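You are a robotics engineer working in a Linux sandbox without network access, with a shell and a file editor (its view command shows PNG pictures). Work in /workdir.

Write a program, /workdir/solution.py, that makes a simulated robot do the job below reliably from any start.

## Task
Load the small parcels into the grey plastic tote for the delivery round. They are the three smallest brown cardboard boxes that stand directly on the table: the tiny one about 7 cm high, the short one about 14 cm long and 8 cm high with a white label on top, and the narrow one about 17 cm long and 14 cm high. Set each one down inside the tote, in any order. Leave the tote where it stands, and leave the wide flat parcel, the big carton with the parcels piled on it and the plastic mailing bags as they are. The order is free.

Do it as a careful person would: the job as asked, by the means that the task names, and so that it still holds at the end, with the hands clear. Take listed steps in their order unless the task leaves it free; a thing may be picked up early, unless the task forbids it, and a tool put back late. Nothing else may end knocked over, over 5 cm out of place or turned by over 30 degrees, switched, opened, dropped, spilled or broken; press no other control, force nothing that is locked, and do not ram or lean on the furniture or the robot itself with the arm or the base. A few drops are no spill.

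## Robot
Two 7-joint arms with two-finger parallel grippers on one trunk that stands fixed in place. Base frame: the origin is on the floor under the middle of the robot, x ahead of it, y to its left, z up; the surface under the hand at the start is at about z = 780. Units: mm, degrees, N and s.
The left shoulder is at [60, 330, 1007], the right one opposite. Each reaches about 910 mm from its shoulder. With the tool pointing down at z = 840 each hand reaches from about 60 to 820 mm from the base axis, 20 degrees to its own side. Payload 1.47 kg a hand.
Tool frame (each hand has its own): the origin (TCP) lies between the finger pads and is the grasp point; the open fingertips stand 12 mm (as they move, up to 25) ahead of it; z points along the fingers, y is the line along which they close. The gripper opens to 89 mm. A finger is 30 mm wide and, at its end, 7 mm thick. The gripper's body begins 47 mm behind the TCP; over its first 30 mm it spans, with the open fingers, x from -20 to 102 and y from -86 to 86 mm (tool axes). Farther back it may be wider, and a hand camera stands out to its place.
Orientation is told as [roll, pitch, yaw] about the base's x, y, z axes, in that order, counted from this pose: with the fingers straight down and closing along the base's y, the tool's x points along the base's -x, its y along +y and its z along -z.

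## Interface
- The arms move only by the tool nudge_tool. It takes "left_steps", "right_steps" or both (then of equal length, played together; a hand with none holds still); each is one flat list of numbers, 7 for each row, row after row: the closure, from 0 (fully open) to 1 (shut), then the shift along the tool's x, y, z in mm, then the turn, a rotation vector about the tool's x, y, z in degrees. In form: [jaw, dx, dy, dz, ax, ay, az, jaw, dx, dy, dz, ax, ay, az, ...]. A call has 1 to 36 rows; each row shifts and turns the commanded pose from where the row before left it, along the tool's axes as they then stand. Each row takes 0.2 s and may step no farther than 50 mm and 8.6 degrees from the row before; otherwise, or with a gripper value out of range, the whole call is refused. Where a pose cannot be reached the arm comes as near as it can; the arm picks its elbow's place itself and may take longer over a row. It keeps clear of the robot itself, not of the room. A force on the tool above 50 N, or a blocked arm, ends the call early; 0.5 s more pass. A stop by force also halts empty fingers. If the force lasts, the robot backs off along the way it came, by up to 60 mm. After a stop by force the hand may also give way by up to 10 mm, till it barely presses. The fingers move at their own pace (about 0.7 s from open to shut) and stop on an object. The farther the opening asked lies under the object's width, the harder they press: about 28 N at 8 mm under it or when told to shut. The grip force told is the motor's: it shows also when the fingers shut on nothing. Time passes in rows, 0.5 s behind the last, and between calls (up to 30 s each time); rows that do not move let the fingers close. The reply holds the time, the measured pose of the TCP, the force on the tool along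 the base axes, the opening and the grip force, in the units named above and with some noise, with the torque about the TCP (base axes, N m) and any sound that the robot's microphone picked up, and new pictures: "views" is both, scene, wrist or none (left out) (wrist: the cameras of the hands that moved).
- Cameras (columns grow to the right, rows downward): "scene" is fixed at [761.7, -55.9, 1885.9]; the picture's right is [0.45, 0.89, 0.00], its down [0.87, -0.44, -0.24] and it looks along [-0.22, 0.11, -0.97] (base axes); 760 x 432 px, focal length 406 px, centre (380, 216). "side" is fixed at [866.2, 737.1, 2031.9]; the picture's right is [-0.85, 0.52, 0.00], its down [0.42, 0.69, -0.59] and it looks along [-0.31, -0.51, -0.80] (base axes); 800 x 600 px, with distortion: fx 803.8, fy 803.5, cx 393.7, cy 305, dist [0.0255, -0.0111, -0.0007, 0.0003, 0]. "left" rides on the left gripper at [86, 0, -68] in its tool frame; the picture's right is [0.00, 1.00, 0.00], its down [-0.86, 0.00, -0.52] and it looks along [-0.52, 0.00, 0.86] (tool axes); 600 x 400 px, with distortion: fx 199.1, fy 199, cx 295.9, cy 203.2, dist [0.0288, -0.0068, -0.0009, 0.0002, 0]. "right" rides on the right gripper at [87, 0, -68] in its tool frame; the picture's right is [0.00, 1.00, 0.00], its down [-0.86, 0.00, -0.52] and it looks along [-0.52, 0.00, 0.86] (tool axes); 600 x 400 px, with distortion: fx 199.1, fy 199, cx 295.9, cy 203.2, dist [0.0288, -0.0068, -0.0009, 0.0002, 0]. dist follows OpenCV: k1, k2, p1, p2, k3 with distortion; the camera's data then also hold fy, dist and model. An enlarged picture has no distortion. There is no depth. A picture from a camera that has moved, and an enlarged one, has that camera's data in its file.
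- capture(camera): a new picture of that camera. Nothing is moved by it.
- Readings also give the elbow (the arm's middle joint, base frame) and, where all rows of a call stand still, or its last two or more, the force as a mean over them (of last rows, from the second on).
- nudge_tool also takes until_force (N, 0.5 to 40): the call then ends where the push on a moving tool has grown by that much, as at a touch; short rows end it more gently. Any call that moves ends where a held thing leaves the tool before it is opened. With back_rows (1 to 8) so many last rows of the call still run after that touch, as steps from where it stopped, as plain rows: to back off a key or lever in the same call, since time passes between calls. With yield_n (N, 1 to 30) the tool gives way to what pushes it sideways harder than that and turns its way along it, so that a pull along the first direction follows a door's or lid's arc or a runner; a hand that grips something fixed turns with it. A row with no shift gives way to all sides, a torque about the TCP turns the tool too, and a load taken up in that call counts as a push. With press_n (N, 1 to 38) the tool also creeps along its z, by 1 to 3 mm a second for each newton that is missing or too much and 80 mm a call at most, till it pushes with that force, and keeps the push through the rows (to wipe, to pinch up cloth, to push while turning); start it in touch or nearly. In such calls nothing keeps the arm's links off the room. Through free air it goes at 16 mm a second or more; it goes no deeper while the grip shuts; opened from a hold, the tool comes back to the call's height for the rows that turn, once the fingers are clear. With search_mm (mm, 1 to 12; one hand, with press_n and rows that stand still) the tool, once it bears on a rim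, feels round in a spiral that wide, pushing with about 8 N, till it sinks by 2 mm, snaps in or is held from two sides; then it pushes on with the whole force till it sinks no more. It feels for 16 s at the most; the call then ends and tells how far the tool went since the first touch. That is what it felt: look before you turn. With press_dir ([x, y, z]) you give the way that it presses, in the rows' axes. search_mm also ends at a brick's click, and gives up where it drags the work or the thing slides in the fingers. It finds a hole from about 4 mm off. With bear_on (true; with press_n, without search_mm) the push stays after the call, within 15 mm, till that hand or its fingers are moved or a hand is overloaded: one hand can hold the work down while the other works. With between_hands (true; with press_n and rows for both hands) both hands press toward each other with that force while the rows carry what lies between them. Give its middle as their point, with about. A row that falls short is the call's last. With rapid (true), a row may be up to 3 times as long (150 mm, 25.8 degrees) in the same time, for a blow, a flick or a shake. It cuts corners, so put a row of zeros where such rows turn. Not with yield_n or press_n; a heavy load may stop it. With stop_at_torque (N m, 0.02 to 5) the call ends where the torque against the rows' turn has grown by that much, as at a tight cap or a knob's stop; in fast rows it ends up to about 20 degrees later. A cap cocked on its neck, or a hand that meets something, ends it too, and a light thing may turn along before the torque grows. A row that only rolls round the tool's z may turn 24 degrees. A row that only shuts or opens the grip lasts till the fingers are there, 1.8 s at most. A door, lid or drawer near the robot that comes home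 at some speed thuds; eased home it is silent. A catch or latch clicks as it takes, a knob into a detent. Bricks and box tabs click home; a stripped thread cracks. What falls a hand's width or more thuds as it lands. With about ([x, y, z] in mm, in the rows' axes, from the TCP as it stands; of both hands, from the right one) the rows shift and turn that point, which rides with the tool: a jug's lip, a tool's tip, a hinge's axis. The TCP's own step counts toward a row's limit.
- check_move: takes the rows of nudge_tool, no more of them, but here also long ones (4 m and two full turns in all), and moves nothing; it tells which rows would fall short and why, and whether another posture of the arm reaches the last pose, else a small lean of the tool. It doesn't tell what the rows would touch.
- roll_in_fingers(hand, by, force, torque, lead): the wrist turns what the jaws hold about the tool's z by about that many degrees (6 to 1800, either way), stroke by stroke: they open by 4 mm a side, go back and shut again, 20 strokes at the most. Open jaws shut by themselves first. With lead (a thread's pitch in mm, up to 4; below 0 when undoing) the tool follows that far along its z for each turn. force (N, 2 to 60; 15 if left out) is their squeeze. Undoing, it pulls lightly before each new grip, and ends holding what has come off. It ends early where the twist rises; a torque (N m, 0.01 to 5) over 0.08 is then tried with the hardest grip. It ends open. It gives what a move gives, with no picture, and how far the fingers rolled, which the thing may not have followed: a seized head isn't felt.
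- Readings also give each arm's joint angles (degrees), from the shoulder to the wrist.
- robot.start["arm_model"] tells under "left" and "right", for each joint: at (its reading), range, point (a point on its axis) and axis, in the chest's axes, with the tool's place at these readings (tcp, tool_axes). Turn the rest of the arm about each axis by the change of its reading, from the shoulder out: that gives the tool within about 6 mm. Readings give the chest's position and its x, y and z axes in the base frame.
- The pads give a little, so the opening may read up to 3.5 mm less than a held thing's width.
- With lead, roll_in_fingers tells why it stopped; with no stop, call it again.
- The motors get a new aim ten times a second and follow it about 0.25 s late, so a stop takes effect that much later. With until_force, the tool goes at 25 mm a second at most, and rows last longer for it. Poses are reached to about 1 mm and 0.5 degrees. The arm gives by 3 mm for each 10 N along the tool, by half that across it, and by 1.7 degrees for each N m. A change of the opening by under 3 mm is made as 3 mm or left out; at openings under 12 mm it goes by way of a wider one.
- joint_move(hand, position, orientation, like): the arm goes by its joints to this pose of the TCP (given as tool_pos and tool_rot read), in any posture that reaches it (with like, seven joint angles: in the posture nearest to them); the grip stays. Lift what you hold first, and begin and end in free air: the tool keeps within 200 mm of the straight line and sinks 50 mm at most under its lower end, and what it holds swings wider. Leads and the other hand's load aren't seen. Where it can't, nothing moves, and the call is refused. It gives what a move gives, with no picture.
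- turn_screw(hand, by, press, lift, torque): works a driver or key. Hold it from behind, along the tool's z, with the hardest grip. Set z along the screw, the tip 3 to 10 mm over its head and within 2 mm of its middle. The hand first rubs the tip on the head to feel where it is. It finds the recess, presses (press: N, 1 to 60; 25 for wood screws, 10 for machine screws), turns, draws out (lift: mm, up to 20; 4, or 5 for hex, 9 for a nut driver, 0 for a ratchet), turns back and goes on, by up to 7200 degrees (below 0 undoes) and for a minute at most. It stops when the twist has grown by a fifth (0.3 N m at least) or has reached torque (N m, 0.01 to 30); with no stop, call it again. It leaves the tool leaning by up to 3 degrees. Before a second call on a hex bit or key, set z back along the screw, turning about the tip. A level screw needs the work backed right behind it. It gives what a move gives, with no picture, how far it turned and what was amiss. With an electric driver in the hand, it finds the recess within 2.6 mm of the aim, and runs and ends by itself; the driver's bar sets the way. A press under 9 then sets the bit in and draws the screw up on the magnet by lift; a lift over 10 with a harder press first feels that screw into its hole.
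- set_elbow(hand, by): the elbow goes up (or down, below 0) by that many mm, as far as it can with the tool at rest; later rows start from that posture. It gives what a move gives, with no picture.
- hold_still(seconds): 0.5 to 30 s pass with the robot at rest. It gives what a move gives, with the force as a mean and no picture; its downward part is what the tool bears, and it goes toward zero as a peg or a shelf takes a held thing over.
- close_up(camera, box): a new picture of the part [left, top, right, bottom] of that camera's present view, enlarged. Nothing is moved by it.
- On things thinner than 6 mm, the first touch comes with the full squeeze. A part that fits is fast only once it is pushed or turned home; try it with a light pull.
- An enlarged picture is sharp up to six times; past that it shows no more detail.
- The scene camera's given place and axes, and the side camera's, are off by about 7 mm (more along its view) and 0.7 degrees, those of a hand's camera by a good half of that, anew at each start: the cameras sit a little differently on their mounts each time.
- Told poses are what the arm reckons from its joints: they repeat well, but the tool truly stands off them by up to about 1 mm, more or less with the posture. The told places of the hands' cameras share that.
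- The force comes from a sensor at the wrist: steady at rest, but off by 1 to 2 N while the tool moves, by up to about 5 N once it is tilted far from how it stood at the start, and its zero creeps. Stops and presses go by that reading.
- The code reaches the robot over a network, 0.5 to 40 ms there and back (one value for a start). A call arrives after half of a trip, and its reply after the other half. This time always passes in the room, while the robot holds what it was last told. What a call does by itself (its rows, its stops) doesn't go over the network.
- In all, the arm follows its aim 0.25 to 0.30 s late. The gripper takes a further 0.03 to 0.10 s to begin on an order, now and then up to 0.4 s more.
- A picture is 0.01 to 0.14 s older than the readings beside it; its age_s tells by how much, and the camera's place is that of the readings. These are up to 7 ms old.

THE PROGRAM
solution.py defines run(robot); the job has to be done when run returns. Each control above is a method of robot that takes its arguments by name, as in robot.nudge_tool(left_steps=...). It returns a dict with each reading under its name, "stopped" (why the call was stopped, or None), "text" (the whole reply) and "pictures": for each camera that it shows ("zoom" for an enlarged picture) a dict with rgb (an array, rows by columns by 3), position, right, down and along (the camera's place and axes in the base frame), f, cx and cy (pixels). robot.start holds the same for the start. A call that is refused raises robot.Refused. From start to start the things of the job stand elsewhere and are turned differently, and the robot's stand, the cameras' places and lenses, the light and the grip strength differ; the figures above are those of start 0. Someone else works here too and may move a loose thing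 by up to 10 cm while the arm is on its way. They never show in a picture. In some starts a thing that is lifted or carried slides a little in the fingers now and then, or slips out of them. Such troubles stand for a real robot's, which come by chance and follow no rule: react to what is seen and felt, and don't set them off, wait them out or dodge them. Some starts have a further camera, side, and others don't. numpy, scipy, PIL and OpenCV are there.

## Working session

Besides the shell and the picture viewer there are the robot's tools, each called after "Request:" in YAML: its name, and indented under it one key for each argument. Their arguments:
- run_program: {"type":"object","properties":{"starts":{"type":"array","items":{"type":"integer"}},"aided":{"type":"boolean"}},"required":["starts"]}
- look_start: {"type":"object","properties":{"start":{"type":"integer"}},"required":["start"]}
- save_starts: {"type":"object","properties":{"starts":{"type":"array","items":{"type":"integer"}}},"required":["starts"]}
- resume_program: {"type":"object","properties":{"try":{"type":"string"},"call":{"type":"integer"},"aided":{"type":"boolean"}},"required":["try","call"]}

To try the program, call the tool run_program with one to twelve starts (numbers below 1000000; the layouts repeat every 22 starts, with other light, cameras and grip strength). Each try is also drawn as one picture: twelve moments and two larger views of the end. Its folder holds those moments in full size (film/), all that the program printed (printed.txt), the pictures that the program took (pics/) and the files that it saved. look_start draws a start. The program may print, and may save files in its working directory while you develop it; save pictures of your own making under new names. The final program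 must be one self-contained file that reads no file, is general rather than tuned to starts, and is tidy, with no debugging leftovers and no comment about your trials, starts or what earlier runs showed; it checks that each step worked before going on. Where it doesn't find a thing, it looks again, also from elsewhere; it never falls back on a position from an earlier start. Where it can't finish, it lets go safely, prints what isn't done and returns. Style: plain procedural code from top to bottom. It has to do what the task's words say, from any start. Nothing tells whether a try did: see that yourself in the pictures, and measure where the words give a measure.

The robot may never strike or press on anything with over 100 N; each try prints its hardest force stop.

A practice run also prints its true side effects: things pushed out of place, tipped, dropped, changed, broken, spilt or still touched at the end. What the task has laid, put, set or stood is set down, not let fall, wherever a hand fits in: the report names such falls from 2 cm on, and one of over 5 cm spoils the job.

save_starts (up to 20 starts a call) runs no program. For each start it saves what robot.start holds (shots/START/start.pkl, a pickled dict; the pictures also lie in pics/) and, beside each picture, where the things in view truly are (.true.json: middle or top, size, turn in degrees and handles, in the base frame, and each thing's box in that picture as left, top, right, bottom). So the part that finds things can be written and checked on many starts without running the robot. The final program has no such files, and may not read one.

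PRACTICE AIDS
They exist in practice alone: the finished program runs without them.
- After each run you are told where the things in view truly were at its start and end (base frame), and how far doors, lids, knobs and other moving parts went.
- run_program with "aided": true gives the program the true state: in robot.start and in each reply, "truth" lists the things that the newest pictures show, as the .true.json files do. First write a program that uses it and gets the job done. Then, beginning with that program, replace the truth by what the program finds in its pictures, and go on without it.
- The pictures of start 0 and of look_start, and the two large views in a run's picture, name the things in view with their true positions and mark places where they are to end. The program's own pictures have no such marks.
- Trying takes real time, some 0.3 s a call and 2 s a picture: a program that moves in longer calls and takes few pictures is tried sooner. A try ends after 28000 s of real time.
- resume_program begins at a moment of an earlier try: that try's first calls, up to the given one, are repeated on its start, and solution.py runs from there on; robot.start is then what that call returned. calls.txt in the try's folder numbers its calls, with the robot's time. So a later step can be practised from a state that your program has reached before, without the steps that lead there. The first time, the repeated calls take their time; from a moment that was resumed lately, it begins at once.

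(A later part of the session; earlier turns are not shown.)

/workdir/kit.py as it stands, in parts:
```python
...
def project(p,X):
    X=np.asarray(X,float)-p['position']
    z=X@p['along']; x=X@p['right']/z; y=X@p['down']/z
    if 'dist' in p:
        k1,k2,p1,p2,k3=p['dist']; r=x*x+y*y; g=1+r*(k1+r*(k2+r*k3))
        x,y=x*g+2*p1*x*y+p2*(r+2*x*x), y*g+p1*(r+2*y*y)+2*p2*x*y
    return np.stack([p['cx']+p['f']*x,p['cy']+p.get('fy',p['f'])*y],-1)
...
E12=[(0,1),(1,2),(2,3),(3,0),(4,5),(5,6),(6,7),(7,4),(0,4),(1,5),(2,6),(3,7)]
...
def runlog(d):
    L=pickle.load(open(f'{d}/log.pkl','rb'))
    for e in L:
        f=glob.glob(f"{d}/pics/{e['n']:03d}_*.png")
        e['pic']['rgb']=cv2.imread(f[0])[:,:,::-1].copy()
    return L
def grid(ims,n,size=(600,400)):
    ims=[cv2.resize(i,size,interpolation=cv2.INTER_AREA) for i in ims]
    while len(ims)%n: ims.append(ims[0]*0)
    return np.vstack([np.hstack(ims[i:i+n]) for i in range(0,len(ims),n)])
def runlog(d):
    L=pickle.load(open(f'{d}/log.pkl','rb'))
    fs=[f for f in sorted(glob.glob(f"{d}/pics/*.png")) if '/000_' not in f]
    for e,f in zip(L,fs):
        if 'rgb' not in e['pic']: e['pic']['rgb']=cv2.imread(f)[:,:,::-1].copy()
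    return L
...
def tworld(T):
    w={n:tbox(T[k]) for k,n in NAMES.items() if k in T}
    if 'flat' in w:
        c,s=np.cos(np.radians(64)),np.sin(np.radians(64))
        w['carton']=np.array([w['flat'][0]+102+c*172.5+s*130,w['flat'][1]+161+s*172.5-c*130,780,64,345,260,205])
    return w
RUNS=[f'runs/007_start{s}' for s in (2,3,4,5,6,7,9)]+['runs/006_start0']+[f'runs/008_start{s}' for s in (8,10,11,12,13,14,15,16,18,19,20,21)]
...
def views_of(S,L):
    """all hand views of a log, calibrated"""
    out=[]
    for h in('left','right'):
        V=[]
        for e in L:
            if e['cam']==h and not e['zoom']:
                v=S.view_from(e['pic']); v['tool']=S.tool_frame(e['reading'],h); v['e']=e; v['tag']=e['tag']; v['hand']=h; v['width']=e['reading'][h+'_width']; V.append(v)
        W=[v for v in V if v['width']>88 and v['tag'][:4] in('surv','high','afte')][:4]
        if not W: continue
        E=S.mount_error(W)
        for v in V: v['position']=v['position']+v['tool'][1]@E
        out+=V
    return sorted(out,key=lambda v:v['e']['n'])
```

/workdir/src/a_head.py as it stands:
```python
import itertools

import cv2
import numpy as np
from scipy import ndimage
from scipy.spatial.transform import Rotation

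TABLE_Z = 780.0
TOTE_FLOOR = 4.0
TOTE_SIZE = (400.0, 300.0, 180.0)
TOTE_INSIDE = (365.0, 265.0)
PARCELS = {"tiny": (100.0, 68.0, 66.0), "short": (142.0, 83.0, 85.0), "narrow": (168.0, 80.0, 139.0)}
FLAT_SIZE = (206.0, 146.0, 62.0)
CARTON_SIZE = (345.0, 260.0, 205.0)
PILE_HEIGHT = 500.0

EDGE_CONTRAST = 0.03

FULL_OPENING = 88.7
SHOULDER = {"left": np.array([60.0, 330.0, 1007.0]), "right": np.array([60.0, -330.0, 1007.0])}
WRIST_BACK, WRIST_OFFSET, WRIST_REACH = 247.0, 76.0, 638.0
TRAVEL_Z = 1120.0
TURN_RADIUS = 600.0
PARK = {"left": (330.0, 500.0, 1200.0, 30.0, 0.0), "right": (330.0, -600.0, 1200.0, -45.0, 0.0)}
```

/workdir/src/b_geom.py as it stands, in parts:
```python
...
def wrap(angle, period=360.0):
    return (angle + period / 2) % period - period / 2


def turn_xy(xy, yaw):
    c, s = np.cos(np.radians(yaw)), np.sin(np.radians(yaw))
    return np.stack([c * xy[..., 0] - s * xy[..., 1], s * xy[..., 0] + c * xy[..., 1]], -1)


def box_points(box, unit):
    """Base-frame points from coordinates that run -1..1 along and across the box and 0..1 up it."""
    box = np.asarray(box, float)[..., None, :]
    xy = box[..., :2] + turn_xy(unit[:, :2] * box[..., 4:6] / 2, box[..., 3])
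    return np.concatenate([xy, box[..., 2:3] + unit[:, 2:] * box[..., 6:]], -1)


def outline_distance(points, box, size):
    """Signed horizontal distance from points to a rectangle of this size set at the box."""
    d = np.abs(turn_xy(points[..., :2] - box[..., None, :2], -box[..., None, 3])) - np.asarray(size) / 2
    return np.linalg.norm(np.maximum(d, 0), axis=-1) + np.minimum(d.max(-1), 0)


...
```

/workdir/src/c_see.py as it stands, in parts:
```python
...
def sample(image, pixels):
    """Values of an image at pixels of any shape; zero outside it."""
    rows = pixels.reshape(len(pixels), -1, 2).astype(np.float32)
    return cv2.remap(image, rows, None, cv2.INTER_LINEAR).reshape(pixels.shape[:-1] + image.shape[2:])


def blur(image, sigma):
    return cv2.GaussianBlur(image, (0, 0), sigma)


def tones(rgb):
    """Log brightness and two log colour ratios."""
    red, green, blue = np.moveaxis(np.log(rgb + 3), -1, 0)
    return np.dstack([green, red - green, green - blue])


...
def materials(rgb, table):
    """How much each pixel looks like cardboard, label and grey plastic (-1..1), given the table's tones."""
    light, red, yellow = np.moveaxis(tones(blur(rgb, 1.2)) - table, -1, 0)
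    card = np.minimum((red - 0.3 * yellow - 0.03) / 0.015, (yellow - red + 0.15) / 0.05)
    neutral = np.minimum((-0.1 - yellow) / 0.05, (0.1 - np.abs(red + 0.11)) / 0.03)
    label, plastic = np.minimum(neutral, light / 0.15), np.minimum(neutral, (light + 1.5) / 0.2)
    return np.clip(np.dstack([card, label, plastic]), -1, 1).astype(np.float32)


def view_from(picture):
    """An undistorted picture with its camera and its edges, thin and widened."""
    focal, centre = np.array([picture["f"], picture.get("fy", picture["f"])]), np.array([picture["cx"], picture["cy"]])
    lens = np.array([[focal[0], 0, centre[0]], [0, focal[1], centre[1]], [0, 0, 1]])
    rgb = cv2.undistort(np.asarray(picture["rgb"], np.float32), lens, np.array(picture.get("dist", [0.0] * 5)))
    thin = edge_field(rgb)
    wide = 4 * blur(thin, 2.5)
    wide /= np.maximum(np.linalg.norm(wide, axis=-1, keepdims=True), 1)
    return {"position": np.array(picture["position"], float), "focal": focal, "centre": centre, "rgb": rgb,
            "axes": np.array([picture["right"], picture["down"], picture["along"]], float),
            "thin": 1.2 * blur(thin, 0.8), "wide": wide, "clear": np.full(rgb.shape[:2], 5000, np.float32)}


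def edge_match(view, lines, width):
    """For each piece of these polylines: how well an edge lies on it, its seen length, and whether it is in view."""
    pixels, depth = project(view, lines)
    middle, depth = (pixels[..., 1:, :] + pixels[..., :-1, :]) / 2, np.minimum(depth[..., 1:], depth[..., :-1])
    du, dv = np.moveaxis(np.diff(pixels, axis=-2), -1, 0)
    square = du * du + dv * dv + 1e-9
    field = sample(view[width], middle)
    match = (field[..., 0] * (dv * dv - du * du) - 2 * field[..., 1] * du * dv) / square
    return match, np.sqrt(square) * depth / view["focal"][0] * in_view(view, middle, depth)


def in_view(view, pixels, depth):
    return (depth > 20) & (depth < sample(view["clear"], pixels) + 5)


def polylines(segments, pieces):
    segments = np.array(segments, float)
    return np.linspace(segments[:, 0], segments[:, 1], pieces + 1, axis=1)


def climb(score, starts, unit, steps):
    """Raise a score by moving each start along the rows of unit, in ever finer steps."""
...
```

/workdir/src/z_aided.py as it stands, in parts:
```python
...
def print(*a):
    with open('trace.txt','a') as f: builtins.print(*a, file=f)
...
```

View /workdir/my/a.png

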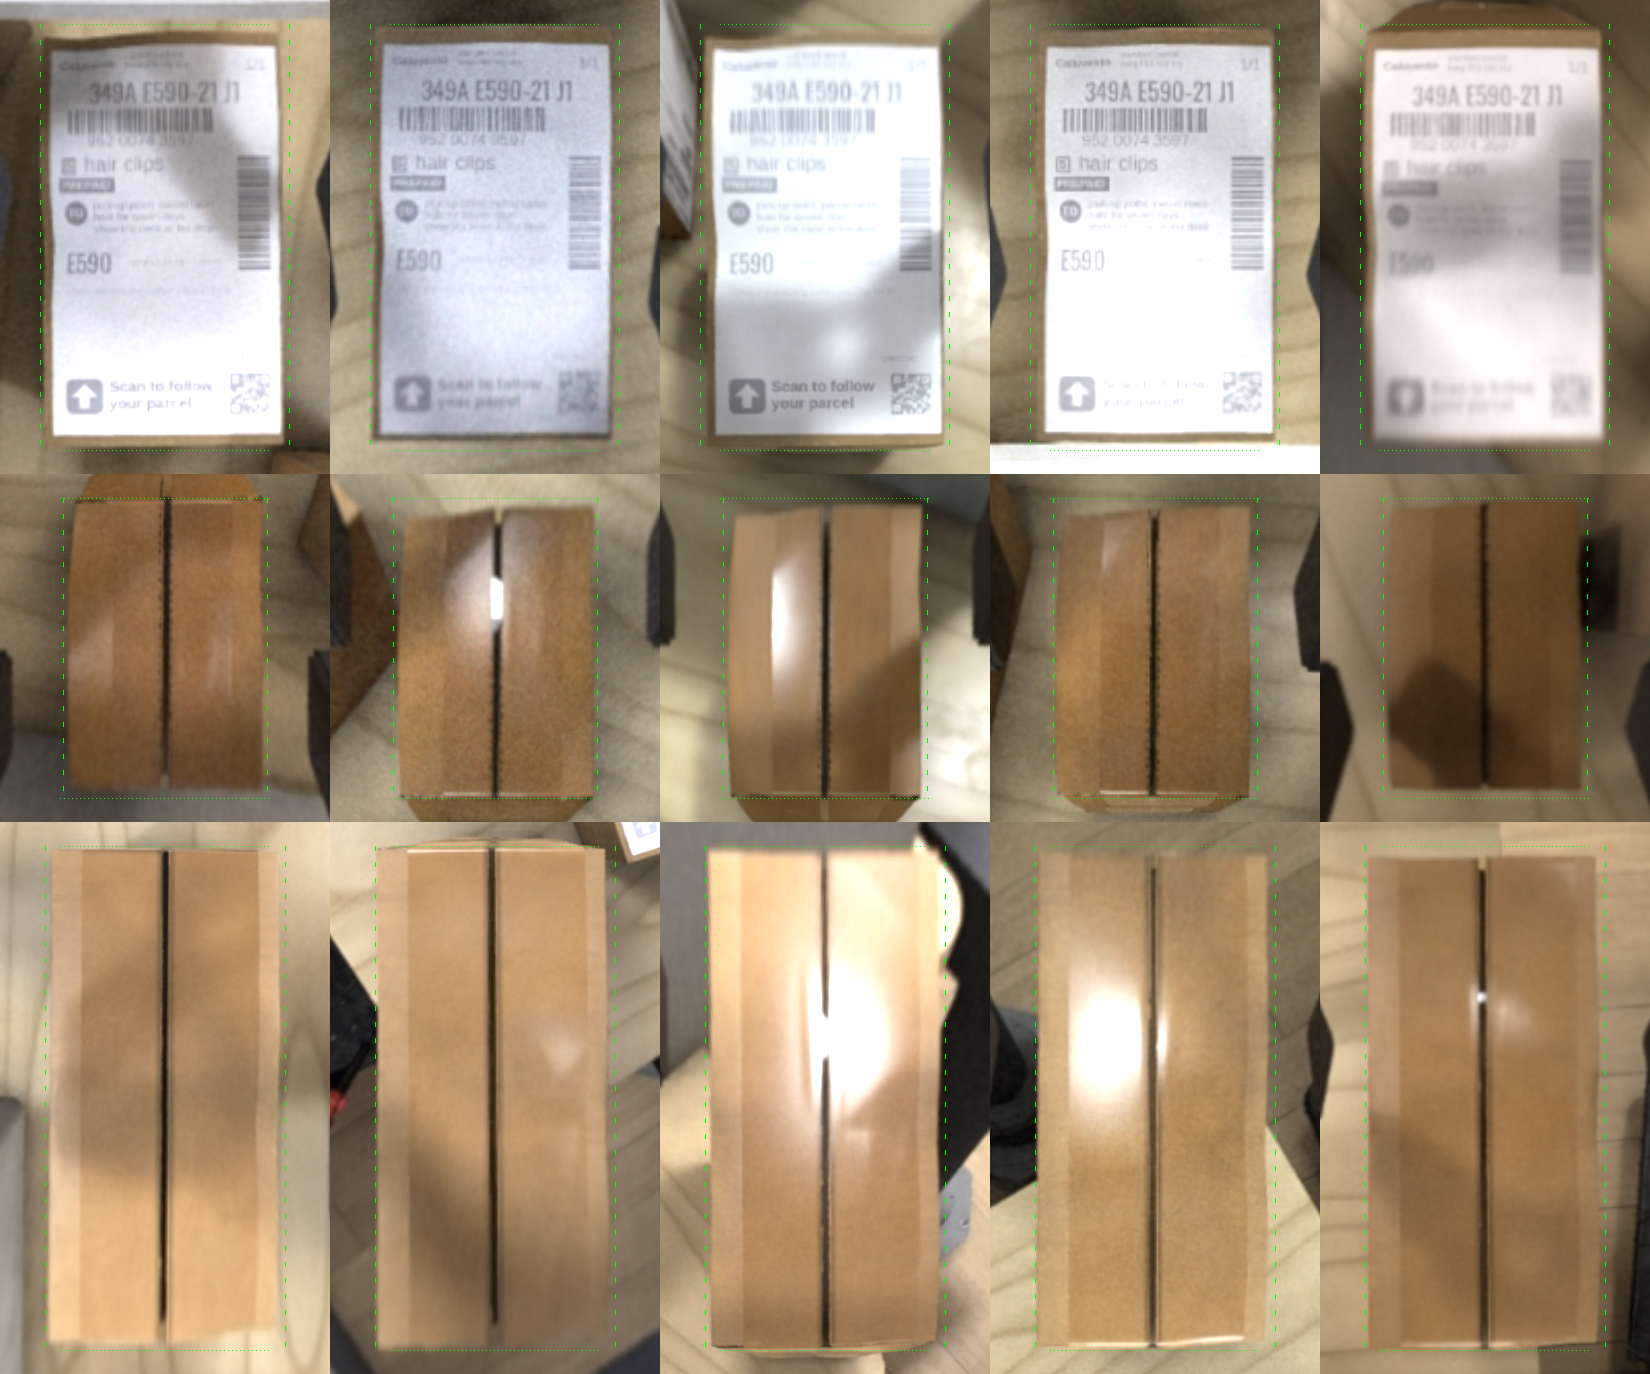

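```bash
cd /workdir
cat > mk.py <<'E'
import sys,types,glob
def load(*parts):
    m=types.ModuleType('S'); fs=[f for p in parts for f in sorted(glob.glob(f'/workdir/src/{p}*_*.py'))]
    exec(compile(''.join(open(f).read() for f in fs),'S','exec'),m.__dict__); return m
E
mv src/c_see.py src/c1_see.py
cat > src/c2_find.py <<'E'


# ---------------------------------------------------------------- finding boxes

def hide_hand(view, opening):
    """Mark the part of a hand's picture that its own palm and fingers cover."""
    half = opening / 2
    finger = np.array([(x, y, z) for x in (-16, 16) for y, z in ((half - 1, 15), (half + 10, 15), (half - 4, -45),
                                                                 (half + 38, -48))])
    palm = np.array([(x, y, z) for y in (-60, 60) for x, z in ((-30, -50), (39, -50), (39, -70), (-30, -70))])
    for part in (finger, finger * [1, -1, 1], palm):
        pixels, _ = project(view, view["tool"][0] + part @ view["tool"][1].T)
        cv2.fillConvexPoly(view["clear"], cv2.convexHull(np.round(pixels).astype(np.int32)), 0)


def tote_walls(tote):
    walls = []
    for axis, side in itertools.product((0, 1), (-1, 1)):
        wall = tote.copy()
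        wall[:2] += turn_xy(np.eye(2)[axis] * side * (tote[4 + axis] / 2 - 7), tote[3])
        wall[4 + axis] = 14
        walls.append(wall)
    return walls


def behind(view, world):
    """The view with everything hidden that lies behind these things."""
    height, width = view["clear"].shape
    pixels = np.dstack(np.meshgrid(np.arange(1, width, 3), np.arange(1, height, 3)))
    rays = (pixels - view["centre"]) / view["focal"] @ view["axes"][:2] + view["axes"][2]
    depth = np.full(rays.shape[:2], np.inf, np.float32)
    for box in [part for name, box in world.items() for part in (tote_walls(box) if name == "tote" else [box])]:
        local = np.dstack([turn_xy(rays, -box[3]), rays[..., 2]]) + 1e-9
        middle = np.append(turn_xy(box[:2] - view["position"][:2], -box[3]), box[2] + box[6] / 2 - view["position"][2])
        reach = np.abs(box[4:] / 2 / local)
        enter, leave = (middle / local - reach).max(-1), (middle / local + reach).min(-1)
        depth = np.where((enter < leave) & (enter > 0), np.minimum(depth, enter), depth).astype(np.float32)
    return dict(view, clear=np.minimum(view["clear"], cv2.resize(depth, (width, height), None, 0, 0, cv2.INTER_NEAREST)))


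def rectangle(u, v):
    corners = [(u, v, 1), (-u, v, 1), (-u, -v, 1), (u, -v, 1)]
    return list(zip(corners, corners[1:] + corners[:1]))


def shape_of(name, size):
    """Edges and surface points of a thing in box coordinates, and the faces from which each can be seen."""
    if name == "tote":
        edges = rectangle(*(1 - 3 / size[:2])) + rectangle(*(1 - 2 * TOTE_RIM / size[:2]))
        spots = polylines(rectangle(*(1 - TOTE_RIM / size[:2])) + rectangle(0.85, 0.8), 4)[:, 1:].reshape(-1, 3)
        return polylines(edges, 10), np.tile([0, 0, 1], (len(edges), 1)), spots, np.tile([0, 0, 1], (len(spots), 1))
    shrink = 1 - 4 / size
    corners = list(itertools.product((-1, 1), repeat=3))
    edges = [(a, b) for a, b in itertools.combinations(corners, 2) if np.dot(a, b) == 1]
    faces = [np.add(a, b) // 2 for a, b in edges]
    if tuple(size) == PARCELS.get(name):
        marks = rectangle(*(LABEL_SIZE / size[:2] / shrink[:2])) if name == "short" else rectangle(0.9, 2 / size[1])[::2]
        edges, faces = edges + marks, faces + [(0, 0, 1)] * len(marks)
    normals = np.repeat(np.array([(0, 0, 1), (1, 0, 0), (-1, 0, 0), (0, 1, 0), (0, -1, 0)]), 9, axis=0)
    spots = np.array([np.insert(pair, np.abs(normal).argmax(), normal.sum())
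                      for normal in normals[::9] for pair in itertools.product((-0.75, 0.0, 0.75), repeat=2)])
    lines, spots = [(points * shrink + [0, 0, 1]) / [1, 1, 2] for points in (polylines(edges, 6), spots)]
    return lines, np.array(faces), spots, normals


def likeness(views, name, shape, boxes, width):
    """How well each box agrees with the edges and the colours of the views; about 1 at best."""
    if len(boxes) > 2000:
        return np.concatenate([likeness(views, name, shape, part, width) for part in np.array_split(boxes, 2)])
    lines, line_faces, spots, spot_faces = shape
    lines = box_points(boxes, lines.reshape(-1, 3)).reshape((-1,) + lines.shape)
    spots = box_points(boxes, spots)
    edge, edge_weight, colour, colour_weight = 0, boxes[:, 4], 0, 4
    for view in views:
        eye = view["position"] - boxes[:, :3] - boxes[:, 6:] * [0, 0, 0.5]
        eye = np.column_stack([turn_xy(eye, -boxes[:, 3]), eye[:, 2]])[:, None] / boxes[:, None, 4:] * 2
        match, weight = edge_match(view, lines, width)
        weight *= ((eye * line_faces).max(-1) > 1.05)[..., None]
        edge, edge_weight = edge + (match * weight).sum((1, 2)), edge_weight + weight.sum((1, 2))
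        pixels, depth = project(view, spots)
        weight = np.clip(((eye * spot_faces).sum(-1) - 1) / np.linalg.norm(eye, axis=-1) * 2, 0, 1)
        weight *= in_view(view, pixels, depth)
        match = sample(view["plastic" if name == "tote" else "parcel"], pixels)
        colour, colour_weight = colour + (match * weight).sum(1), colour_weight + weight.sum(1)
    return edge / edge_weight + 0.3 * colour / colour_weight


def fit(views, name, boxes):
    """The best of these boxes after each has been settled onto the edges near it, and its likeness."""
    shape = shape_of(name, boxes[0, 4:])
    unit = np.eye(7)[[0, 1, 3]] * [1, 1, 1, np.degrees(2 / boxes[0, 4]), 1, 1, 1]
    boxes, _ = climb(lambda b: likeness(views, name, shape, b, "wide"), boxes, unit, (4, 2))
    boxes, scores = climb(lambda b: likeness(views, name, shape, b, "thin"), boxes, unit, (1.5, 0.6, 0.25))
    return boxes[scores.argmax()], scores.max()


def search(views, name, size, world, area):
    """The likeliest place in the area for a thing of this size that keeps clear of the known things."""
    views = [behind(view, world) for view in views]
    step = 6 + size[0] / 35
    places = np.array(list(itertools.product(*[np.arange(low, high, step) for low, high in area], [TABLE_Z])))
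    for other, box in world.items():
        gap = outline_distance(places, box, box[4:6])
        if other == "tote":
            inside = -outline_distance(places, box, TOTE_INSIDE)
            places[inside > 0, 2] += TOTE_FLOOR
            gap = np.maximum(gap, inside)
        places = places[gap > size[1] / 2 - 20]
    votes, seen = 0, 0
    for view in views:
        pixels, depth = project(view, places[None] + [0, 0, size[2]])
        visible = in_view(view, pixels, depth)[0]
        votes = votes + visible * sample(blur(view["plastic" if name == "tote" else "parcel"], 3), pixels)[0]
        seen = seen + visible
    places = places[votes > 0.1 * seen]
    yaws = np.arange(0, 180, np.degrees(2 * step / size[0]))
    boxes = np.array([[*place, yaw, *size] for place in places for yaw in yaws])
    if not len(boxes):
        return None, 0.0
    boxes = boxes[np.argsort(-likeness(views, name, shape_of(name, boxes[0, 4:]), boxes, "wide"))]
    starts = []
    while len(boxes) and len(starts) < 10:
        starts.append(boxes[0])
        apart = np.abs(boxes[:, :2] - boxes[0, :2]).max(1) > 1.5 * step
        boxes = boxes[apart | (np.abs(wrap(boxes[:, 3] - boxes[0, 3], 180)) > 20)]
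    return fit(views, name, np.array(starts))
E
python3 - <<'E'
s=open('/workdir/src/c1_see.py').read()
s=s.replace('''    """How much each pixel looks like cardboard, label and grey plastic (-1..1), given the table's tones."""''','''    """How much each pixel looks like a parcel (cardboard or label) and like grey plastic, given the table's tones."""''')
s=s.replace('''    return np.clip(np.dstack([card, label, plastic]), -1, 1).astype(np.float32)
''','''    return {"parcel": np.float32(np.clip(np.maximum(card, label), -1, 1)), "plastic": np.float32(np.clip(plastic, -1, 1))}


def table_tones(view):
    """The commonest tones among the pixels that show the middle of the table."""
    points = np.dstack(np.meshgrid(np.arange(520, 950, 6), np.arange(-500, 250, 6), [TABLE_Z]))
    pixels, depth = project(view, points)
    shown = sample(tones(blur(view["rgb"], 1.2)), pixels)[in_view(view, pixels, depth)]
    shown = shown[(shown[:, 2] > 0.07) & (shown[:, 2] > 1.1 * shown[:, 1] - 0.03)]
    alike = np.linalg.norm(shown[::10, None, 1:] - shown[:, 1:], axis=-1) < 0.03
    return np.median(shown[alike[alike.sum(1).argmax()]], axis=0)
''')
open('/workdir/src/c1_see.py','w').write(s)
s=open('/workdir/src/a_head.py').read()
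s=s.replace('TOTE_INSIDE = (365.0, 265.0)\n','TOTE_INSIDE = (365.0, 265.0)\nTOTE_RIM = 12.0\n').replace('FLAT_SIZE =','LABEL_SIZE = (130.0, 75.0)\nFLAT_SIZE =')
s=s.replace('PILE_HEIGHT = 500.0\n','PILE_HEIGHT = 500.0\nTABLE_AREA = ((200.0, 1150.0), (-650.0, 450.0))\n')
open('/workdir/src/a_head.py','w').write(s)
s=open('/workdir/kit.py').read()
s=s.replace("        for v in V: v['position']=v['position']+v['tool'][1]@E\n","""        for v in V: v['position']=v['position']+v['tool'][1]@E; S.hide_hand(v,v['width'])
        T=S.table_tones(([v for v in V if v['tag'] in('survey2','surveyL')]+V)[0])
        for v in V: v.update(S.materials(v['rgb'],T)); v['T']=T
""")
s+='''
def drawb(im,S,v,b,col,k=1):
    U=np.array([[x,y,z] for z in(0,1) for x,y in((-1,-1),(1,-1),(1,1),(-1,1))],float); uv,d=S.project(v,S.box_points(b,U))
    for a,c in E12:
        if min(d[a],d[c])>20: cv2.line(im,tuple(np.round(((uv[a]+.5)*k-.5)*16).astype(int).tolist()),tuple(np.round(((uv[c]+.5)*k-.5)*16).astype(int).tolist()),col,1,cv2.LINE_AA,4)
'''
open('/workdir/kit.py','w').write(s)
E
cat > c5.py <<'E'
from kit import *
import mk,time; S=mk.load('a','b','c','d','e')
ims=[]
for d in (RUNS[1],RUNS[9],RUNS[16]):
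    V=views_of(S,runlog(d)); v=[v for v in V if v['tag']=='survey2'][0]; print(v['T'])
    a=np.clip(v['rgb']*1.3,0,255).astype(np.uint8); a[v['clear']==0,2]=255
    drawb(a,S,v,tworld(v['e']['truth'])['carton'],(0,255,0));drawb(a,S,v,tworld(v['e']['truth'])['tote'],(0,255,0))
    b=np.dstack([v['parcel']*127+128,np.linalg.norm(v['thin'],axis=-1)*0,v['plastic']*127+128]).astype(np.uint8)
    c=np.dstack([np.clip(np.linalg.norm(v['thin'],axis=-1)*300,0,255)]*3).astype(np.uint8)
    ims+=[a,b,c]
cv2.imwrite('my/a.png',grid(ims,3)[:,:,::-1])
E
python3 c5.py && echo ok
```

```text
[4.4097967  0.11902959 0.26290634]
[4.628591   0.07050734 0.17103192]
[ 4.660533   -0.01149023  0.1415729 ]
ok
```

View /workdir/my/a.png

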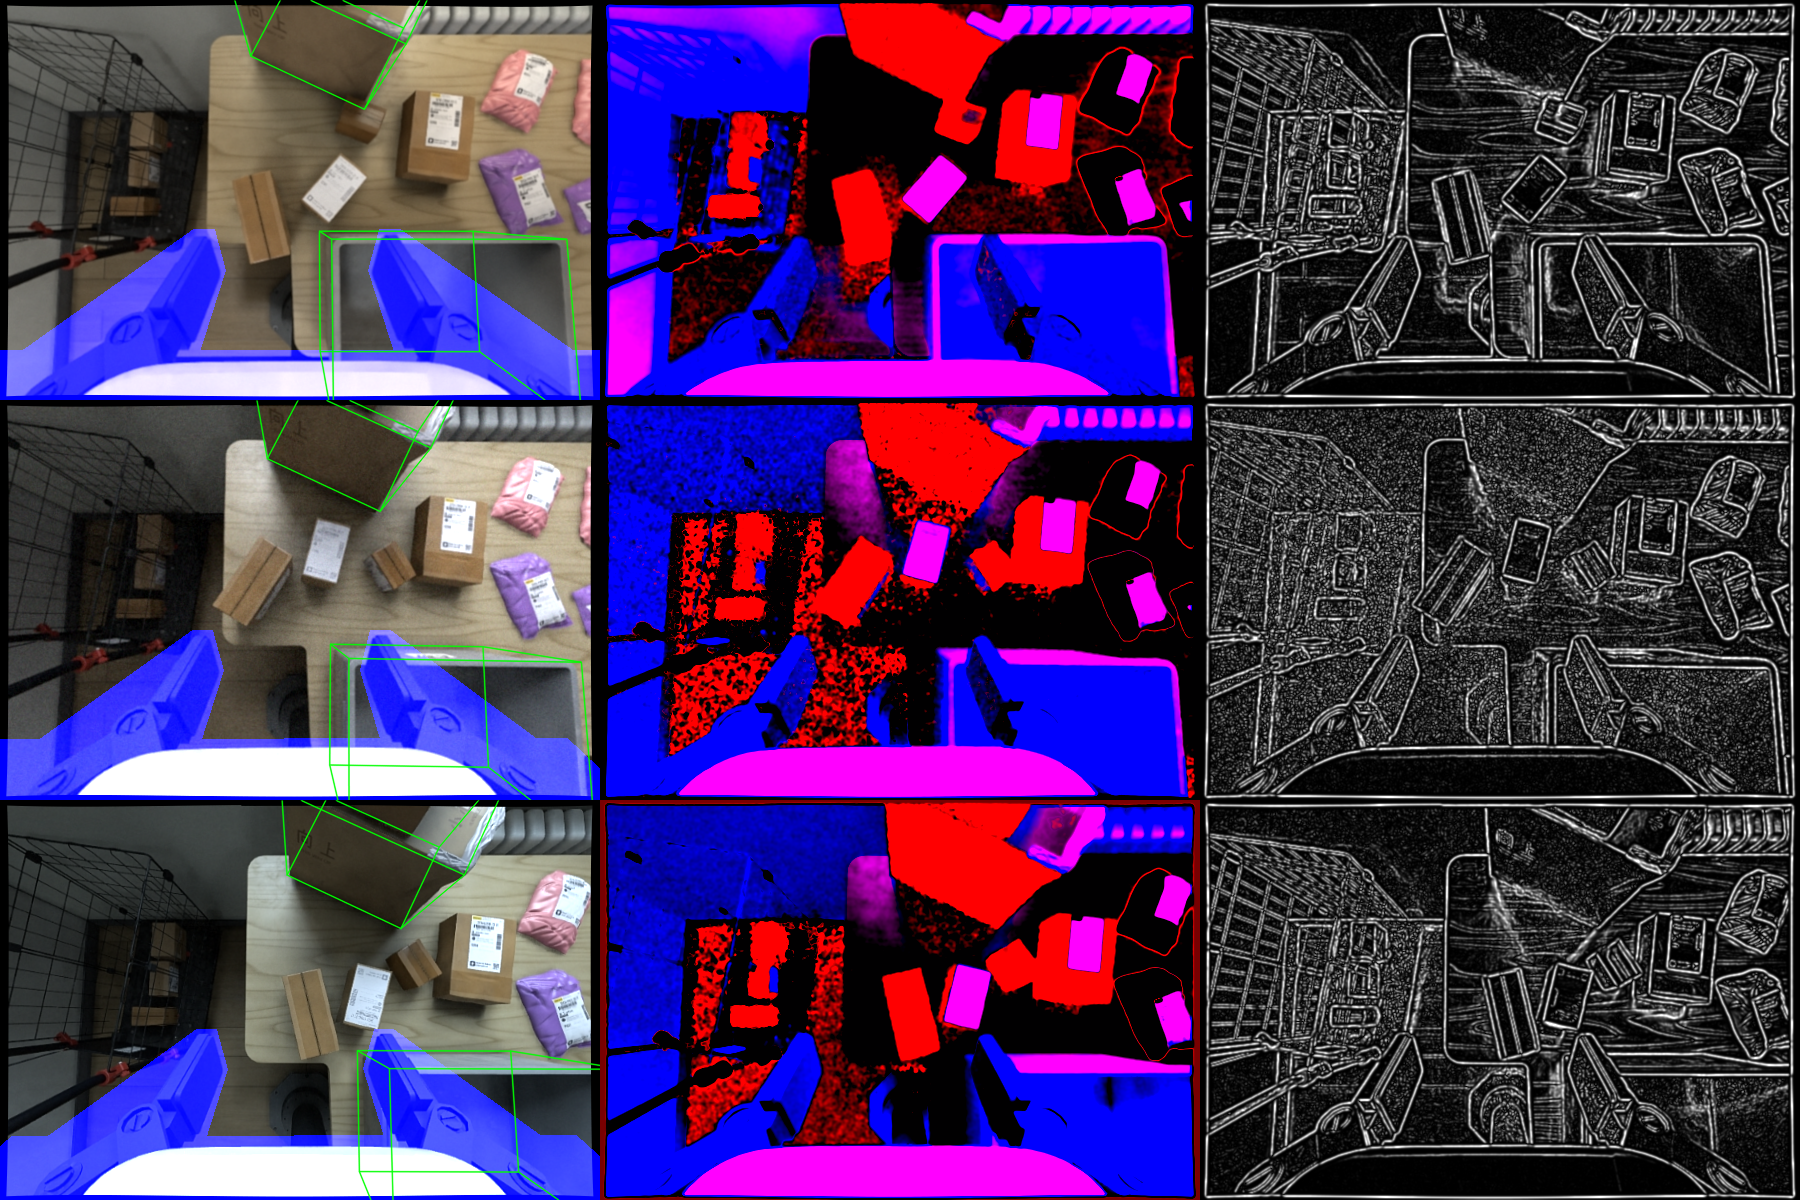

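```bash
cd /workdir; python3 - <<'E'
s=open('/workdir/src/c1_see.py').read()
s=s.replace('''    rgb = cv2.undistort(np.asarray(picture["rgb"], np.float32), lens, np.array(picture.get("dist", [0.0] * 5)))
''','''    rgb = np.asarray(picture["rgb"], np.float32)
    warp, _ = cv2.initUndistortRectifyMap(lens, np.array(picture["dist"]), None, lens, rgb.shape[1::-1], cv2.CV_32FC2)
    rgb = cv2.remap(rgb, warp, None, cv2.INTER_LINEAR, borderMode=cv2.BORDER_REPLICATE)
    clear = sample(np.pad(np.full(np.subtract(rgb.shape[:2], 8), 5000, np.float32), 4), warp)
''').replace('"clear": np.full(rgb.shape[:2], 5000, np.float32)}','"clear": clear}')
open('/workdir/src/c1_see.py','w').write(s)
E
cat > c6.py <<'E'
from kit import *
import mk,time; S=mk.load('a','b','c','d','e')
from multiprocessing import Pool
cv2.setNumThreads(1)
def one(d):
    L=runlog(d); V=[v for v in views_of(S,[e for e in L if e['tag'][:4]=='surv']) if v['tag'][:4]=='surv']
    T=tworld([v for v in V if v['tag']=='survey2'][0]['e']['truth']); W={}; out=f'{d[5:]:12s}'; t=time.time()
    for n,size in [('tote',S.TOTE_SIZE),('carton',S.CARTON_SIZE),('flat',S.FLAT_SIZE)]+[(n,S.PARCELS[n]) for n in('narrow','short','tiny')]:
        b,s=S.search(V,n,size,W,S.TABLE_AREA); W[n]=b
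        if n not in T: out+=f' | {n[:3]} {s:.2f} ?'; continue
        e=b-T[n]; out+=f' | {n[:3]} {s:.2f} {e[0]:4.0f}{e[1]:4.0f}{S.wrap(e[3],180):4.0f}'
        if n in S.PARCELS:
            b2,s2=S.search(V,n,size,W,S.TABLE_AREA); out+=f' ({s2:.2f})'
    return out+f' {time.time()-t:.0f}s'
if __name__=='__main__':
    with Pool(2) as p:
        for o in p.imap(one,RUNS): print(o,flush=True)
E
OMP_NUM_THREADS=1 python3 c6.py
```

```text
007_start2   | tot 0.66    3   0   0 | car 0.27  -63  -9 -14 | fla 0.69    5   1   0 | nar 0.55   -0  -1   0 (0.25) | sho 0.66    1   0  -1 (0.36) | tin 0.34 -225-388  24 (0.61) 15s
007_start3   | tot 0.61    4  -0   0 | car 0.20  -84-118 -10 | fla 0.70    5   0  -0 | nar 0.61    3  -1   0 (0.51) | sho 0.65    3   0   0 (0.42) | tin 0.60    5   2   0 (0.45) 19s
007_start4   | tot 0.63   -1   2   0 | car 0.29 -693 235 -65 | fla 0.67   -3   4  -0 | nar 0.40  481 -83 -15 (0.39) | sho 0.70   -2   2  -0 (0.41) | tin 0.60   -3   3   1 (0.40) 34s
007_start5   | tot 0.63    3   1  -0 | car 0.22  -82 -19 -11 | fla 0.70    3   0  -0 | nar 0.62    4  -0  -1 (0.30) | sho 0.67    5   2  -0 (0.22) | tin 0.29 -148-194  13 (0.23) 14s
007_start6   | tot 0.63   -1   1  -0 | car 0.23  -70 -35 -11 | fla 0.68   -2   0  -0 | nar 0.61    2   1  -0 (0.26) | sho 0.67    0  -2   0 (0.31) | tin 0.57   -1   0  -1 (0.36) 17s
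007_start7   | tot 0.61    6   2   0 | car 0.23 -697 267 -64 | fla 0.66    8   5   0 | nar 0.37  535-277  16 (0.36) | sho 0.64    5   6   1 (0.36) | tin 0.59    9   6   1 (0.41) 35s
007_start9   | tot 0.60    0   4  -0 | car 0.24  -69   5  -1 | fla 0.65   -2   2  -0 | nar 0.55    3   1  -1 (0.27) | sho 0.65    2   2   0 (0.25) | tin 0.32 -262 374  24 (0.27) 21s
006_start0   | tot 0.61    4   2  -0 | car 0.25  -60  15   1 | fla 0.72    6   3  -0 | nar 0.55    3   6   2 (0.24) | sho 0.68    6   4   1 (0.25) | tin 0.60    6   5   0 (0.34) 18s
008_start8   | tot 0.61    2   2  -0 | car 0.45   -4   7  -2 | fla 0.63    2   2   0 | nar 0.66    1   0  -0 (0.31) | sho 0.65    2   2   1 (0.30) | tin 0.61    2   1  -0 (0.29) 34s
008_start10  | tot 0.61    0   3   0 | car 0.29  -59 -20  78 | fla 0.62    1   4   0 | nar 0.51    0   4  -0 (0.28) | sho 0.66    1   3  -0 (0.44) | tin 0.51  352 275 -34 (0.50) 26s
008_start11  | tot 0.59    0  -0   0 | car 0.25   56 528  -5 | fla 0.67   -3  -2   0 | nar 0.61   -0  -3   1 (0.40) | sho 0.61   -0  -2   0 (0.38) | tin 0.56   -0  -1  -0 (0.40) 43s
008_start12  | tot 0.61   -0   1  -1 | car 0.24 -897-525  25 | fla 0.61   -3   1   0 | nar 0.65    1  -1  -0 (0.42) | sho 0.62    0  -2   0 (0.38) | tin 0.47   -2  -2  -0 (0.38) 29s
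008_start13  | tot 0.54   -0  -3   0 | car 0.29  -55  -7 -12 | fla 0.65    2   2   1 | nar 0.58   -6  -2   2 (0.37) | sho 0.60   -1  -2   0 (0.31) | tin 0.35  292-369  21 (0.38) 27s
008_start14  | tot 0.59    0  -0   0 | car 0.41  -11  -5  -0 | fla 0.62    0  -0  -0 | nar 0.59   -2  -2   0 (0.31) | sho 0.62   -0  -1   0 (0.33) | tin 0.56   -0  -1  -1 (0.33) 25s
008_start15  | tot 0.65   -2   1  -0 | car 0.21  -64 -29  76 | fla 0.70   -3  -0  -0 | nar 0.56   -1  -1   0 (0.20) | sho 0.69   -2  -2  -0 (0.50) | tin 0.56   -2  -0  -0 (0.54) 21s
008_start16  | tot 0.60   -1   2  -0 | car 0.36  -15  -7   1 | fla 0.66   -1   4  -0 | nar 0.63   -2   1  -0 (0.29) | sho 0.68    1   4   0 (0.34) | tin 0.53   -2   3   0 (0.29) 25s
008_start18  | tot 0.65    2   1   0 | car 0.43  -10  -4  -0 | fla 0.66    3   1   0 | nar 0.59    2  -0   1 (0.35) | sho 0.69    4   1   0 (0.26) | tin 0.61    3   1   0 (0.34) 22s
008_start19  | tot 0.60   -1   1  -0 | car 0.39  -30  -8  -4 | fla 0.69   -3   4   0 | nar 0.63   -3   1  -1 (0.24) | sho 0.69   -1   1   0 (0.40) | tin 0.60   -3   3   0 (0.33) 19s
008_start20  | tot 0.65   -2   1   0 | car 0.22 -210-132 -37 | fla 0.44  341 362 -78 | nar 0.64   -5   1   1 (0.41) | sho 0.45   46-143 -89 (0.35) | tin 0.50 -173 -35 -77 (0.33) 24s
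008_start21  | tot 0.61    1   0   0 | car 0.46   -5   4  -2 | fla 0.75    0  -0  -0 | nar 0.62    3  -2  -0 (0.27) | sho 0.69    1   0   0 (0.28) | tin 0.64    1  -2   0 (0.24) 15s
```

```bash
cd /workdir; python3 - <<'E'
s=open('/workdir/src/c1_see.py').read()
s=s.replace('''    return {"parcel": np.float32(np.clip(np.maximum(card, label), -1, 1)), "plastic": np.float32(np.clip(plastic, -1, 1))}
''','''    maps = {"parcel": np.maximum(card, label), "card": card, "plastic": plastic}
    maps = {name: np.float32(np.clip(image, -1, 1)) for name, image in maps.items()}
    slopes = {name + " slope": 3 * np.dstack(np.gradient(blur(image, 2.4))[::-1]) for name, image in maps.items()}
    return maps | slopes
''')
s=s.replace('''def edge_match(view, lines, width):
    """For each piece of these polylines: how well an edge lies on it, its seen length, and whether it is in view."""''','''def edge_match(view, lines, width, material=None):
    """For each piece of these polylines: how well an edge lies on it, with the material on its inner side,
    and the length of it that is seen."""''')
s=s.replace('''    return match, np.sqrt(square)''','''    if material:
        slope, inward = sample(view[material + " slope"], middle), middle.mean((1, 2), keepdims=True) - middle
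        side = np.sign(inward[..., 0] * dv - inward[..., 1] * du)
        match = match + 0.5 * side * (slope[..., 0] * dv - slope[..., 1] * du) / np.sqrt(square)
    return match, np.sqrt(square)''')
open('/workdir/src/c1_see.py','w').write(s)
s=open('/workdir/src/c2_find.py').read()
s=s.replace('edge_match(view, lines, width)','edge_match(view, lines, width, material_of(name))').replace('view["plastic" if name == "tote" else "parcel"]','view[material_of(name)]')
s=s.replace('''def rectangle(u, v):''','''def material_of(name):
    return {"tote": "plastic", "carton": "card"}.get(name, "parcel")


def rectangle(u, v):''')
open('/workdir/src/c2_find.py','w').write(s)
E
sed -i "s/('carton',S.CARTON_SIZE),('flat',S.FLAT_SIZE)/('flat',S.FLAT_SIZE),('carton',S.CARTON_SIZE)/" c6.py
OMP_NUM_THREADS=1 python3 c6.py
```

```text
007_start2   | tot 0.81    4   0   0 | fla 0.96    5   1  -0 | car 0.32  -69  -6 -17 | nar 0.70    0  -1   0 (0.39) | sho 0.90    2  -0  -0 (0.49) | tin 0.49 -224-403  24 (0.78) 12s
007_start3   | tot 0.75    4  -0   0 | fla 0.95    5   1  -0 | car 0.25  -92 -25 -78 | nar 0.71    3  -1   2 (0.59) | sho 0.88    3   1   0 (0.63) | tin 0.63  271 262 -53 (0.45) 16s
007_start4   | tot 0.76   -1   2   0 | fla 0.90   -4   4   0 | car 0.34 -694 234 -65 | nar 0.52  -54 226  29 (0.50) | sho 0.88   -2   3   0 (0.52) | tin 0.73   -4   3   1 (0.51) 22s
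007_start5   | tot 0.77    3   1  -0 | fla 0.98    3   0   0 | car 0.25  -89 -57 -18 | nar 0.79    4  -0  -1 (0.26) | sho 0.94    5   2  -0 (0.74) | tin 0.68  258 257 -53 (0.36) 12s
007_start6   | tot 0.74   -1   1   0 | fla 0.89   -2   0  -0 | car 0.22  -68 -25  77 | nar 0.79    2   1  -0 (0.33) | sho 0.84   -0  -2   1 (0.44) | tin 0.74   -1   1  -2 (0.44) 14s
007_start7   | tot 0.74    6   2   0 | fla 0.88    8   5   0 | car 0.23  -84 -32 -14 | nar 0.75    2   3   1 (0.36) | sho 0.87    5   7   1 (0.44) | tin 0.47  290-176 -73 (0.45) 19s
007_start9   | tot 0.74    1   3  -1 | fla 0.89   -3   2  -0 | car 0.26  -68 -10  90 | nar 0.64    3   2  -2 (0.32) | sho 0.88    2   2   0 (0.40) | tin 0.75  273 253 -59 (0.74) 17s
006_start0   | tot 0.72    4   1  -0 | fla 0.99    6   3  -0 | car 0.30  -89 -41 -13 | nar 0.70    3   6   2 (0.39) | sho 0.94    6   4   1 (0.77) | tin 0.77  272 259 -59 (0.62) 14s
008_start8   | tot 0.72    2   2  -0 | fla 0.91    2   2   0 | car 0.59   -2   7  -1 | nar 0.86    2   0  -1 (0.35) | sho 0.90    2   2   1 (0.39) | tin 0.78    2   1  -0 (0.39) 30s
008_start10  | tot 0.70    1   3   0 | fla 0.84    1   4   0 | car 0.30  -57 -16  79 | nar 0.64    0   3   0 (0.39) | sho 0.83    1   3   0 (0.76) | tin 0.77  420 272 -34 (0.68) 22s
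008_start11  | tot 0.69    0  -1   0 | fla 0.95   -3  -2   0 | car 0.61  -12   0  -4 | nar 0.74    0  -2   1 (0.45) | sho 0.88   -0  -2   0 (0.41) | tin 0.76   -1  -3  -1 (0.50) 39s
008_start12  | tot 0.76   -0   1  -1 | fla 0.81   -3   1   0 | car 0.21 -898-512  26 | nar 0.82    1  -1  -0 (0.53) | sho 0.85    0  -2   0 (0.47) | tin 0.61   -2  -1  -0 (0.47) 28s
008_start13  | tot 0.66    0  -3   0 | fla 0.92    2   2   1 | car 0.34  -67  -7 -15 | nar 0.76   -6  -2   2 (0.41) | sho 0.85   -1  -2   1 (0.37) | tin 0.51  289-222  21 (0.76) 29s
008_start14  | tot 0.69    1  -0   0 | fla 0.88    0  -1  -0 | car 0.58   -2   4  -1 | nar 0.81   -2  -2   0 (0.34) | sho 0.86   -0  -1   0 (0.46) | tin 0.69   -0  -1  -1 (0.37) 28s
008_start15  | tot 0.77   -2   1  -0 | fla 0.94   -3  -0  -0 | car 0.25  -33 -93  65 | nar 0.68   -1  -1   1 (0.68) | sho 0.96   -1  -2  -0 (0.57) | tin 0.75   -2  -0  -1 (0.60) 24s
008_start16  | tot 0.70   -0   2  -0 | fla 0.93   -1   4   0 | car 0.38  -21 -10  -1 | nar 0.84   -1   1   0 (0.38) | sho 0.91    0   4   1 (0.48) | tin 0.70   -2   3   0 (0.54) 25s
008_start18  | tot 0.73    2   1   0 | fla 0.91    3   1   0 | car 0.59   -3   7  -1 | nar 0.76    2   0  -0 (0.32) | sho 0.93    4   1   1 (0.33) | tin 0.78    3   1   0 (0.33) 23s
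008_start19  | tot 0.69   -1   1  -0 | fla 0.99   -3   4   0 | car 0.35  -78  -6 -17 | nar 0.78   -3  -0  -0 (0.35) | sho 0.99   -1   1   0 (0.41) | tin 0.50 -352 401  28 (0.34) 20s
008_start20  | tot 0.77   -1   1   0 | fla 0.78   -3   2   0 | car 0.25  -85  -5  89 | nar 0.81   -5   1   1 (0.63) | sho 0.85   -2   1   1 (0.84) | tin 0.75  335 246 -66 (0.66) 25s
008_start21  | tot 0.68    1   0   0 | fla 1.04    0  -0   0 | car 0.61   -4   4  -2 | nar 0.79    3  -2  -0 (0.32) | sho 1.00    1   0   0 (0.41) | tin 0.84    1  -2   0 (0.39) 21s
```

```bash
cd /workdir; python3 - <<'E'
s=open('/workdir/src/c2_find.py').read()
s=s.replace('''        pixels, depth = project(view, places[None] + [0, 0, size[2]])
        visible = in_view(view, pixels, depth)[0]
        votes = votes + visible * sample(blur(view[material_of(name)], 3), pixels)[0]
        seen = seen + visible
''','''        pixels, depth = project(view, places + np.outer((0, 0.5, 1), (0, 0, size[2]))[:, None])
        visible = in_view(view, pixels, depth)
        votes = votes + (visible * sample(blur(view[material_of(name)], 3), pixels)).sum(0)
        seen = seen + visible.sum(0)
''').replace("places[votes > 0.1 * seen]","places[votes > 0.3 * seen]")
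open('/workdir/src/c2_find.py','w').write(s)
E
sed -i "s/W\[n\]=b$/W[n]=b.copy(); W[n][6]=500 if n=='carton' else b[6]/" c6.py
OMP_NUM_THREADS=1 python3 c6.py
```

```text
007_start2   | tot 0.81    4   0   0 | fla 0.96    5   1  -0 | car 0.54   -1   8  -1 | nar 0.70    0  -1   0 (0.38) | sho 0.90    2  -0  -0 (0.49) | tin 0.77    4   2   1 (0.49) 10s
007_start3   | tot 0.75    4  -0   0 | fla 0.95    5   1  -0 | car 0.64    1   7  -2 | nar 0.71    3  -1   2 (0.38) | sho 0.88    3   1   0 (0.46) | tin 0.81    5   2   1 (0.32) 11s
007_start4   | tot 0.76   -1   2   0 | fla 0.90   -4   4   0 | car 0.56  -12   7  -2 | nar 0.69   -2  -1  -1 (0.44) | sho 0.88   -2   3   0 (0.42) | tin 0.73   -4   3   1 (0.49) 17s
007_start5   | tot 0.77    3   1  -0 | fla 0.98    3   0   0 | car 0.56   -2   7  -2 | nar 0.79    4  -0  -1 (0.40) | sho 0.94    5   2  -0 (0.44) | tin 0.77    4   1  -0 (0.36) 10s
007_start6   | tot 0.74   -1   1   0 | fla 0.89   -2   0  -0 | car 0.53   -7   1  -2 | nar 0.79    2   1  -0 (0.33) | sho 0.84    0  -2   0 (0.44) | tin 0.74   -1   1  -2 (0.48) 11s
007_start7   | tot 0.74    6   2   0 | fla 0.88    8   5   0 | car 0.48    8   7   3 | nar 0.74    2   3   1 (0.46) | sho 0.87    5   7   1 (0.46) | tin 0.78    9   7   1 (0.47) 15s
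007_start9   | tot 0.74    1   3  -1 | fla 0.89   -3   2  -0 | car 0.52   -3   1  -2 | nar 0.64    3   2  -2 (0.32) | sho 0.88    2   2   0 (0.44) | tin 0.75   -1   0  -1 (0.47) 12s
006_start0   | tot 0.72    4   1  -0 | fla 0.99    6   3  -0 | car 0.60   -0  10  -2 | nar 0.70    3   6   2 (0.33) | sho 0.94    6   4   1 (0.48) | tin 0.78    6   5   0 (0.38) 11s
008_start8   | tot 0.72    2   2  -0 | fla 0.91    2   2   0 | car 0.59   -2   7  -1 | nar 0.86    2   0  -1 (0.35) | sho 0.90    2   2   1 (0.39) | tin 0.78    2   1  -0 (0.42) 20s
008_start10  | tot 0.70    1   3   0 | fla 0.84    1   4   0 | car 0.57   -6  10  -2 | nar 0.64    0   3   0 (0.38) | sho 0.83    1   3   0 (0.34) | tin 0.68    2   3  -1 (0.35) 14s
008_start11  | tot 0.69    0  -0  -0 | fla 0.95   -3  -2   0 | car 0.64   -9  -0  -2 | nar 0.74    0  -2   1 (0.46) | sho 0.88   -0  -2   0 (0.42) | tin 0.76   -1  -3  -1 (0.51) 26s
008_start12  | tot 0.76   -0   1  -1 | fla 0.81   -3   1   0 | car 0.64   -4   1  -2 | nar 0.82    1  -1  -0 (0.37) | sho 0.85    0  -2   0 (0.30) | tin 0.61   -2  -1  -0 (0.45) 12s
008_start13  | tot 0.66    0  -3   0 | fla 0.92    2   2   1 | car 0.56   -3  -0   2 | nar 0.76   -6  -2   2 (0.41) | sho 0.85   -1  -2   1 (0.42) | tin 0.71    0   2   2 (0.44) 19s
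008_start14  | tot 0.69    1  -0   0 | fla 0.88    0  -1  -0 | car 0.58   -2   4  -0 | nar 0.81   -2  -2   0 (0.34) | sho 0.86   -0  -1   0 (0.46) | tin 0.69   -0  -1  -1 (0.37) 16s
008_start15  | tot 0.77   -2   1  -0 | fla 0.94   -3  -0  -0 | car 0.66   -8   4  -2 | nar 0.68   -1  -1   1 (0.27) | sho 0.96   -1  -2  -0 (0.32) | tin 0.75   -2  -0  -1 (0.49) 14s
008_start16  | tot 0.70   -0   2  -0 | fla 0.93   -1   4   0 | car 0.53   -5   7  -2 | nar 0.84   -1   1   0 (0.38) | sho 0.91    1   4   0 (0.45) | tin 0.70   -2   3   0 (0.30) 14s
008_start18  | tot 0.73    2   1   0 | fla 0.91    3   1   0 | car 0.59   -3   7  -1 | nar 0.76    2   0  -0 (0.32) | sho 0.93    4   1   1 (0.33) | tin 0.78    3   1   0 (0.33) 14s
008_start19  | tot 0.69   -1   1  -0 | fla 0.99   -3   4   0 | car 0.56   -5   7  -1 | nar 0.78   -3  -0  -0 (0.32) | sho 0.99   -1   1   0 (0.49) | tin 0.79   -3   3   0 (0.50) 15s
008_start20  | tot 0.77   -1   1   0 | fla 0.78   -3   2   0 | car 0.57   -8   7  -2 | nar 0.81   -5   1   1 (0.37) | sho 0.85   -2   1   1 (0.41) | tin 0.64   -5   2  -0 (0.43) 18s
008_start21  | tot 0.68    1   0   0 | fla 1.04    0  -0   0 | car 0.61   -4   5  -2 | nar 0.79    3  -2  -0 (0.30) | sho 1.00    1   0   0 (0.38) | tin 0.84    1  -2   0 (0.40) 16s
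```

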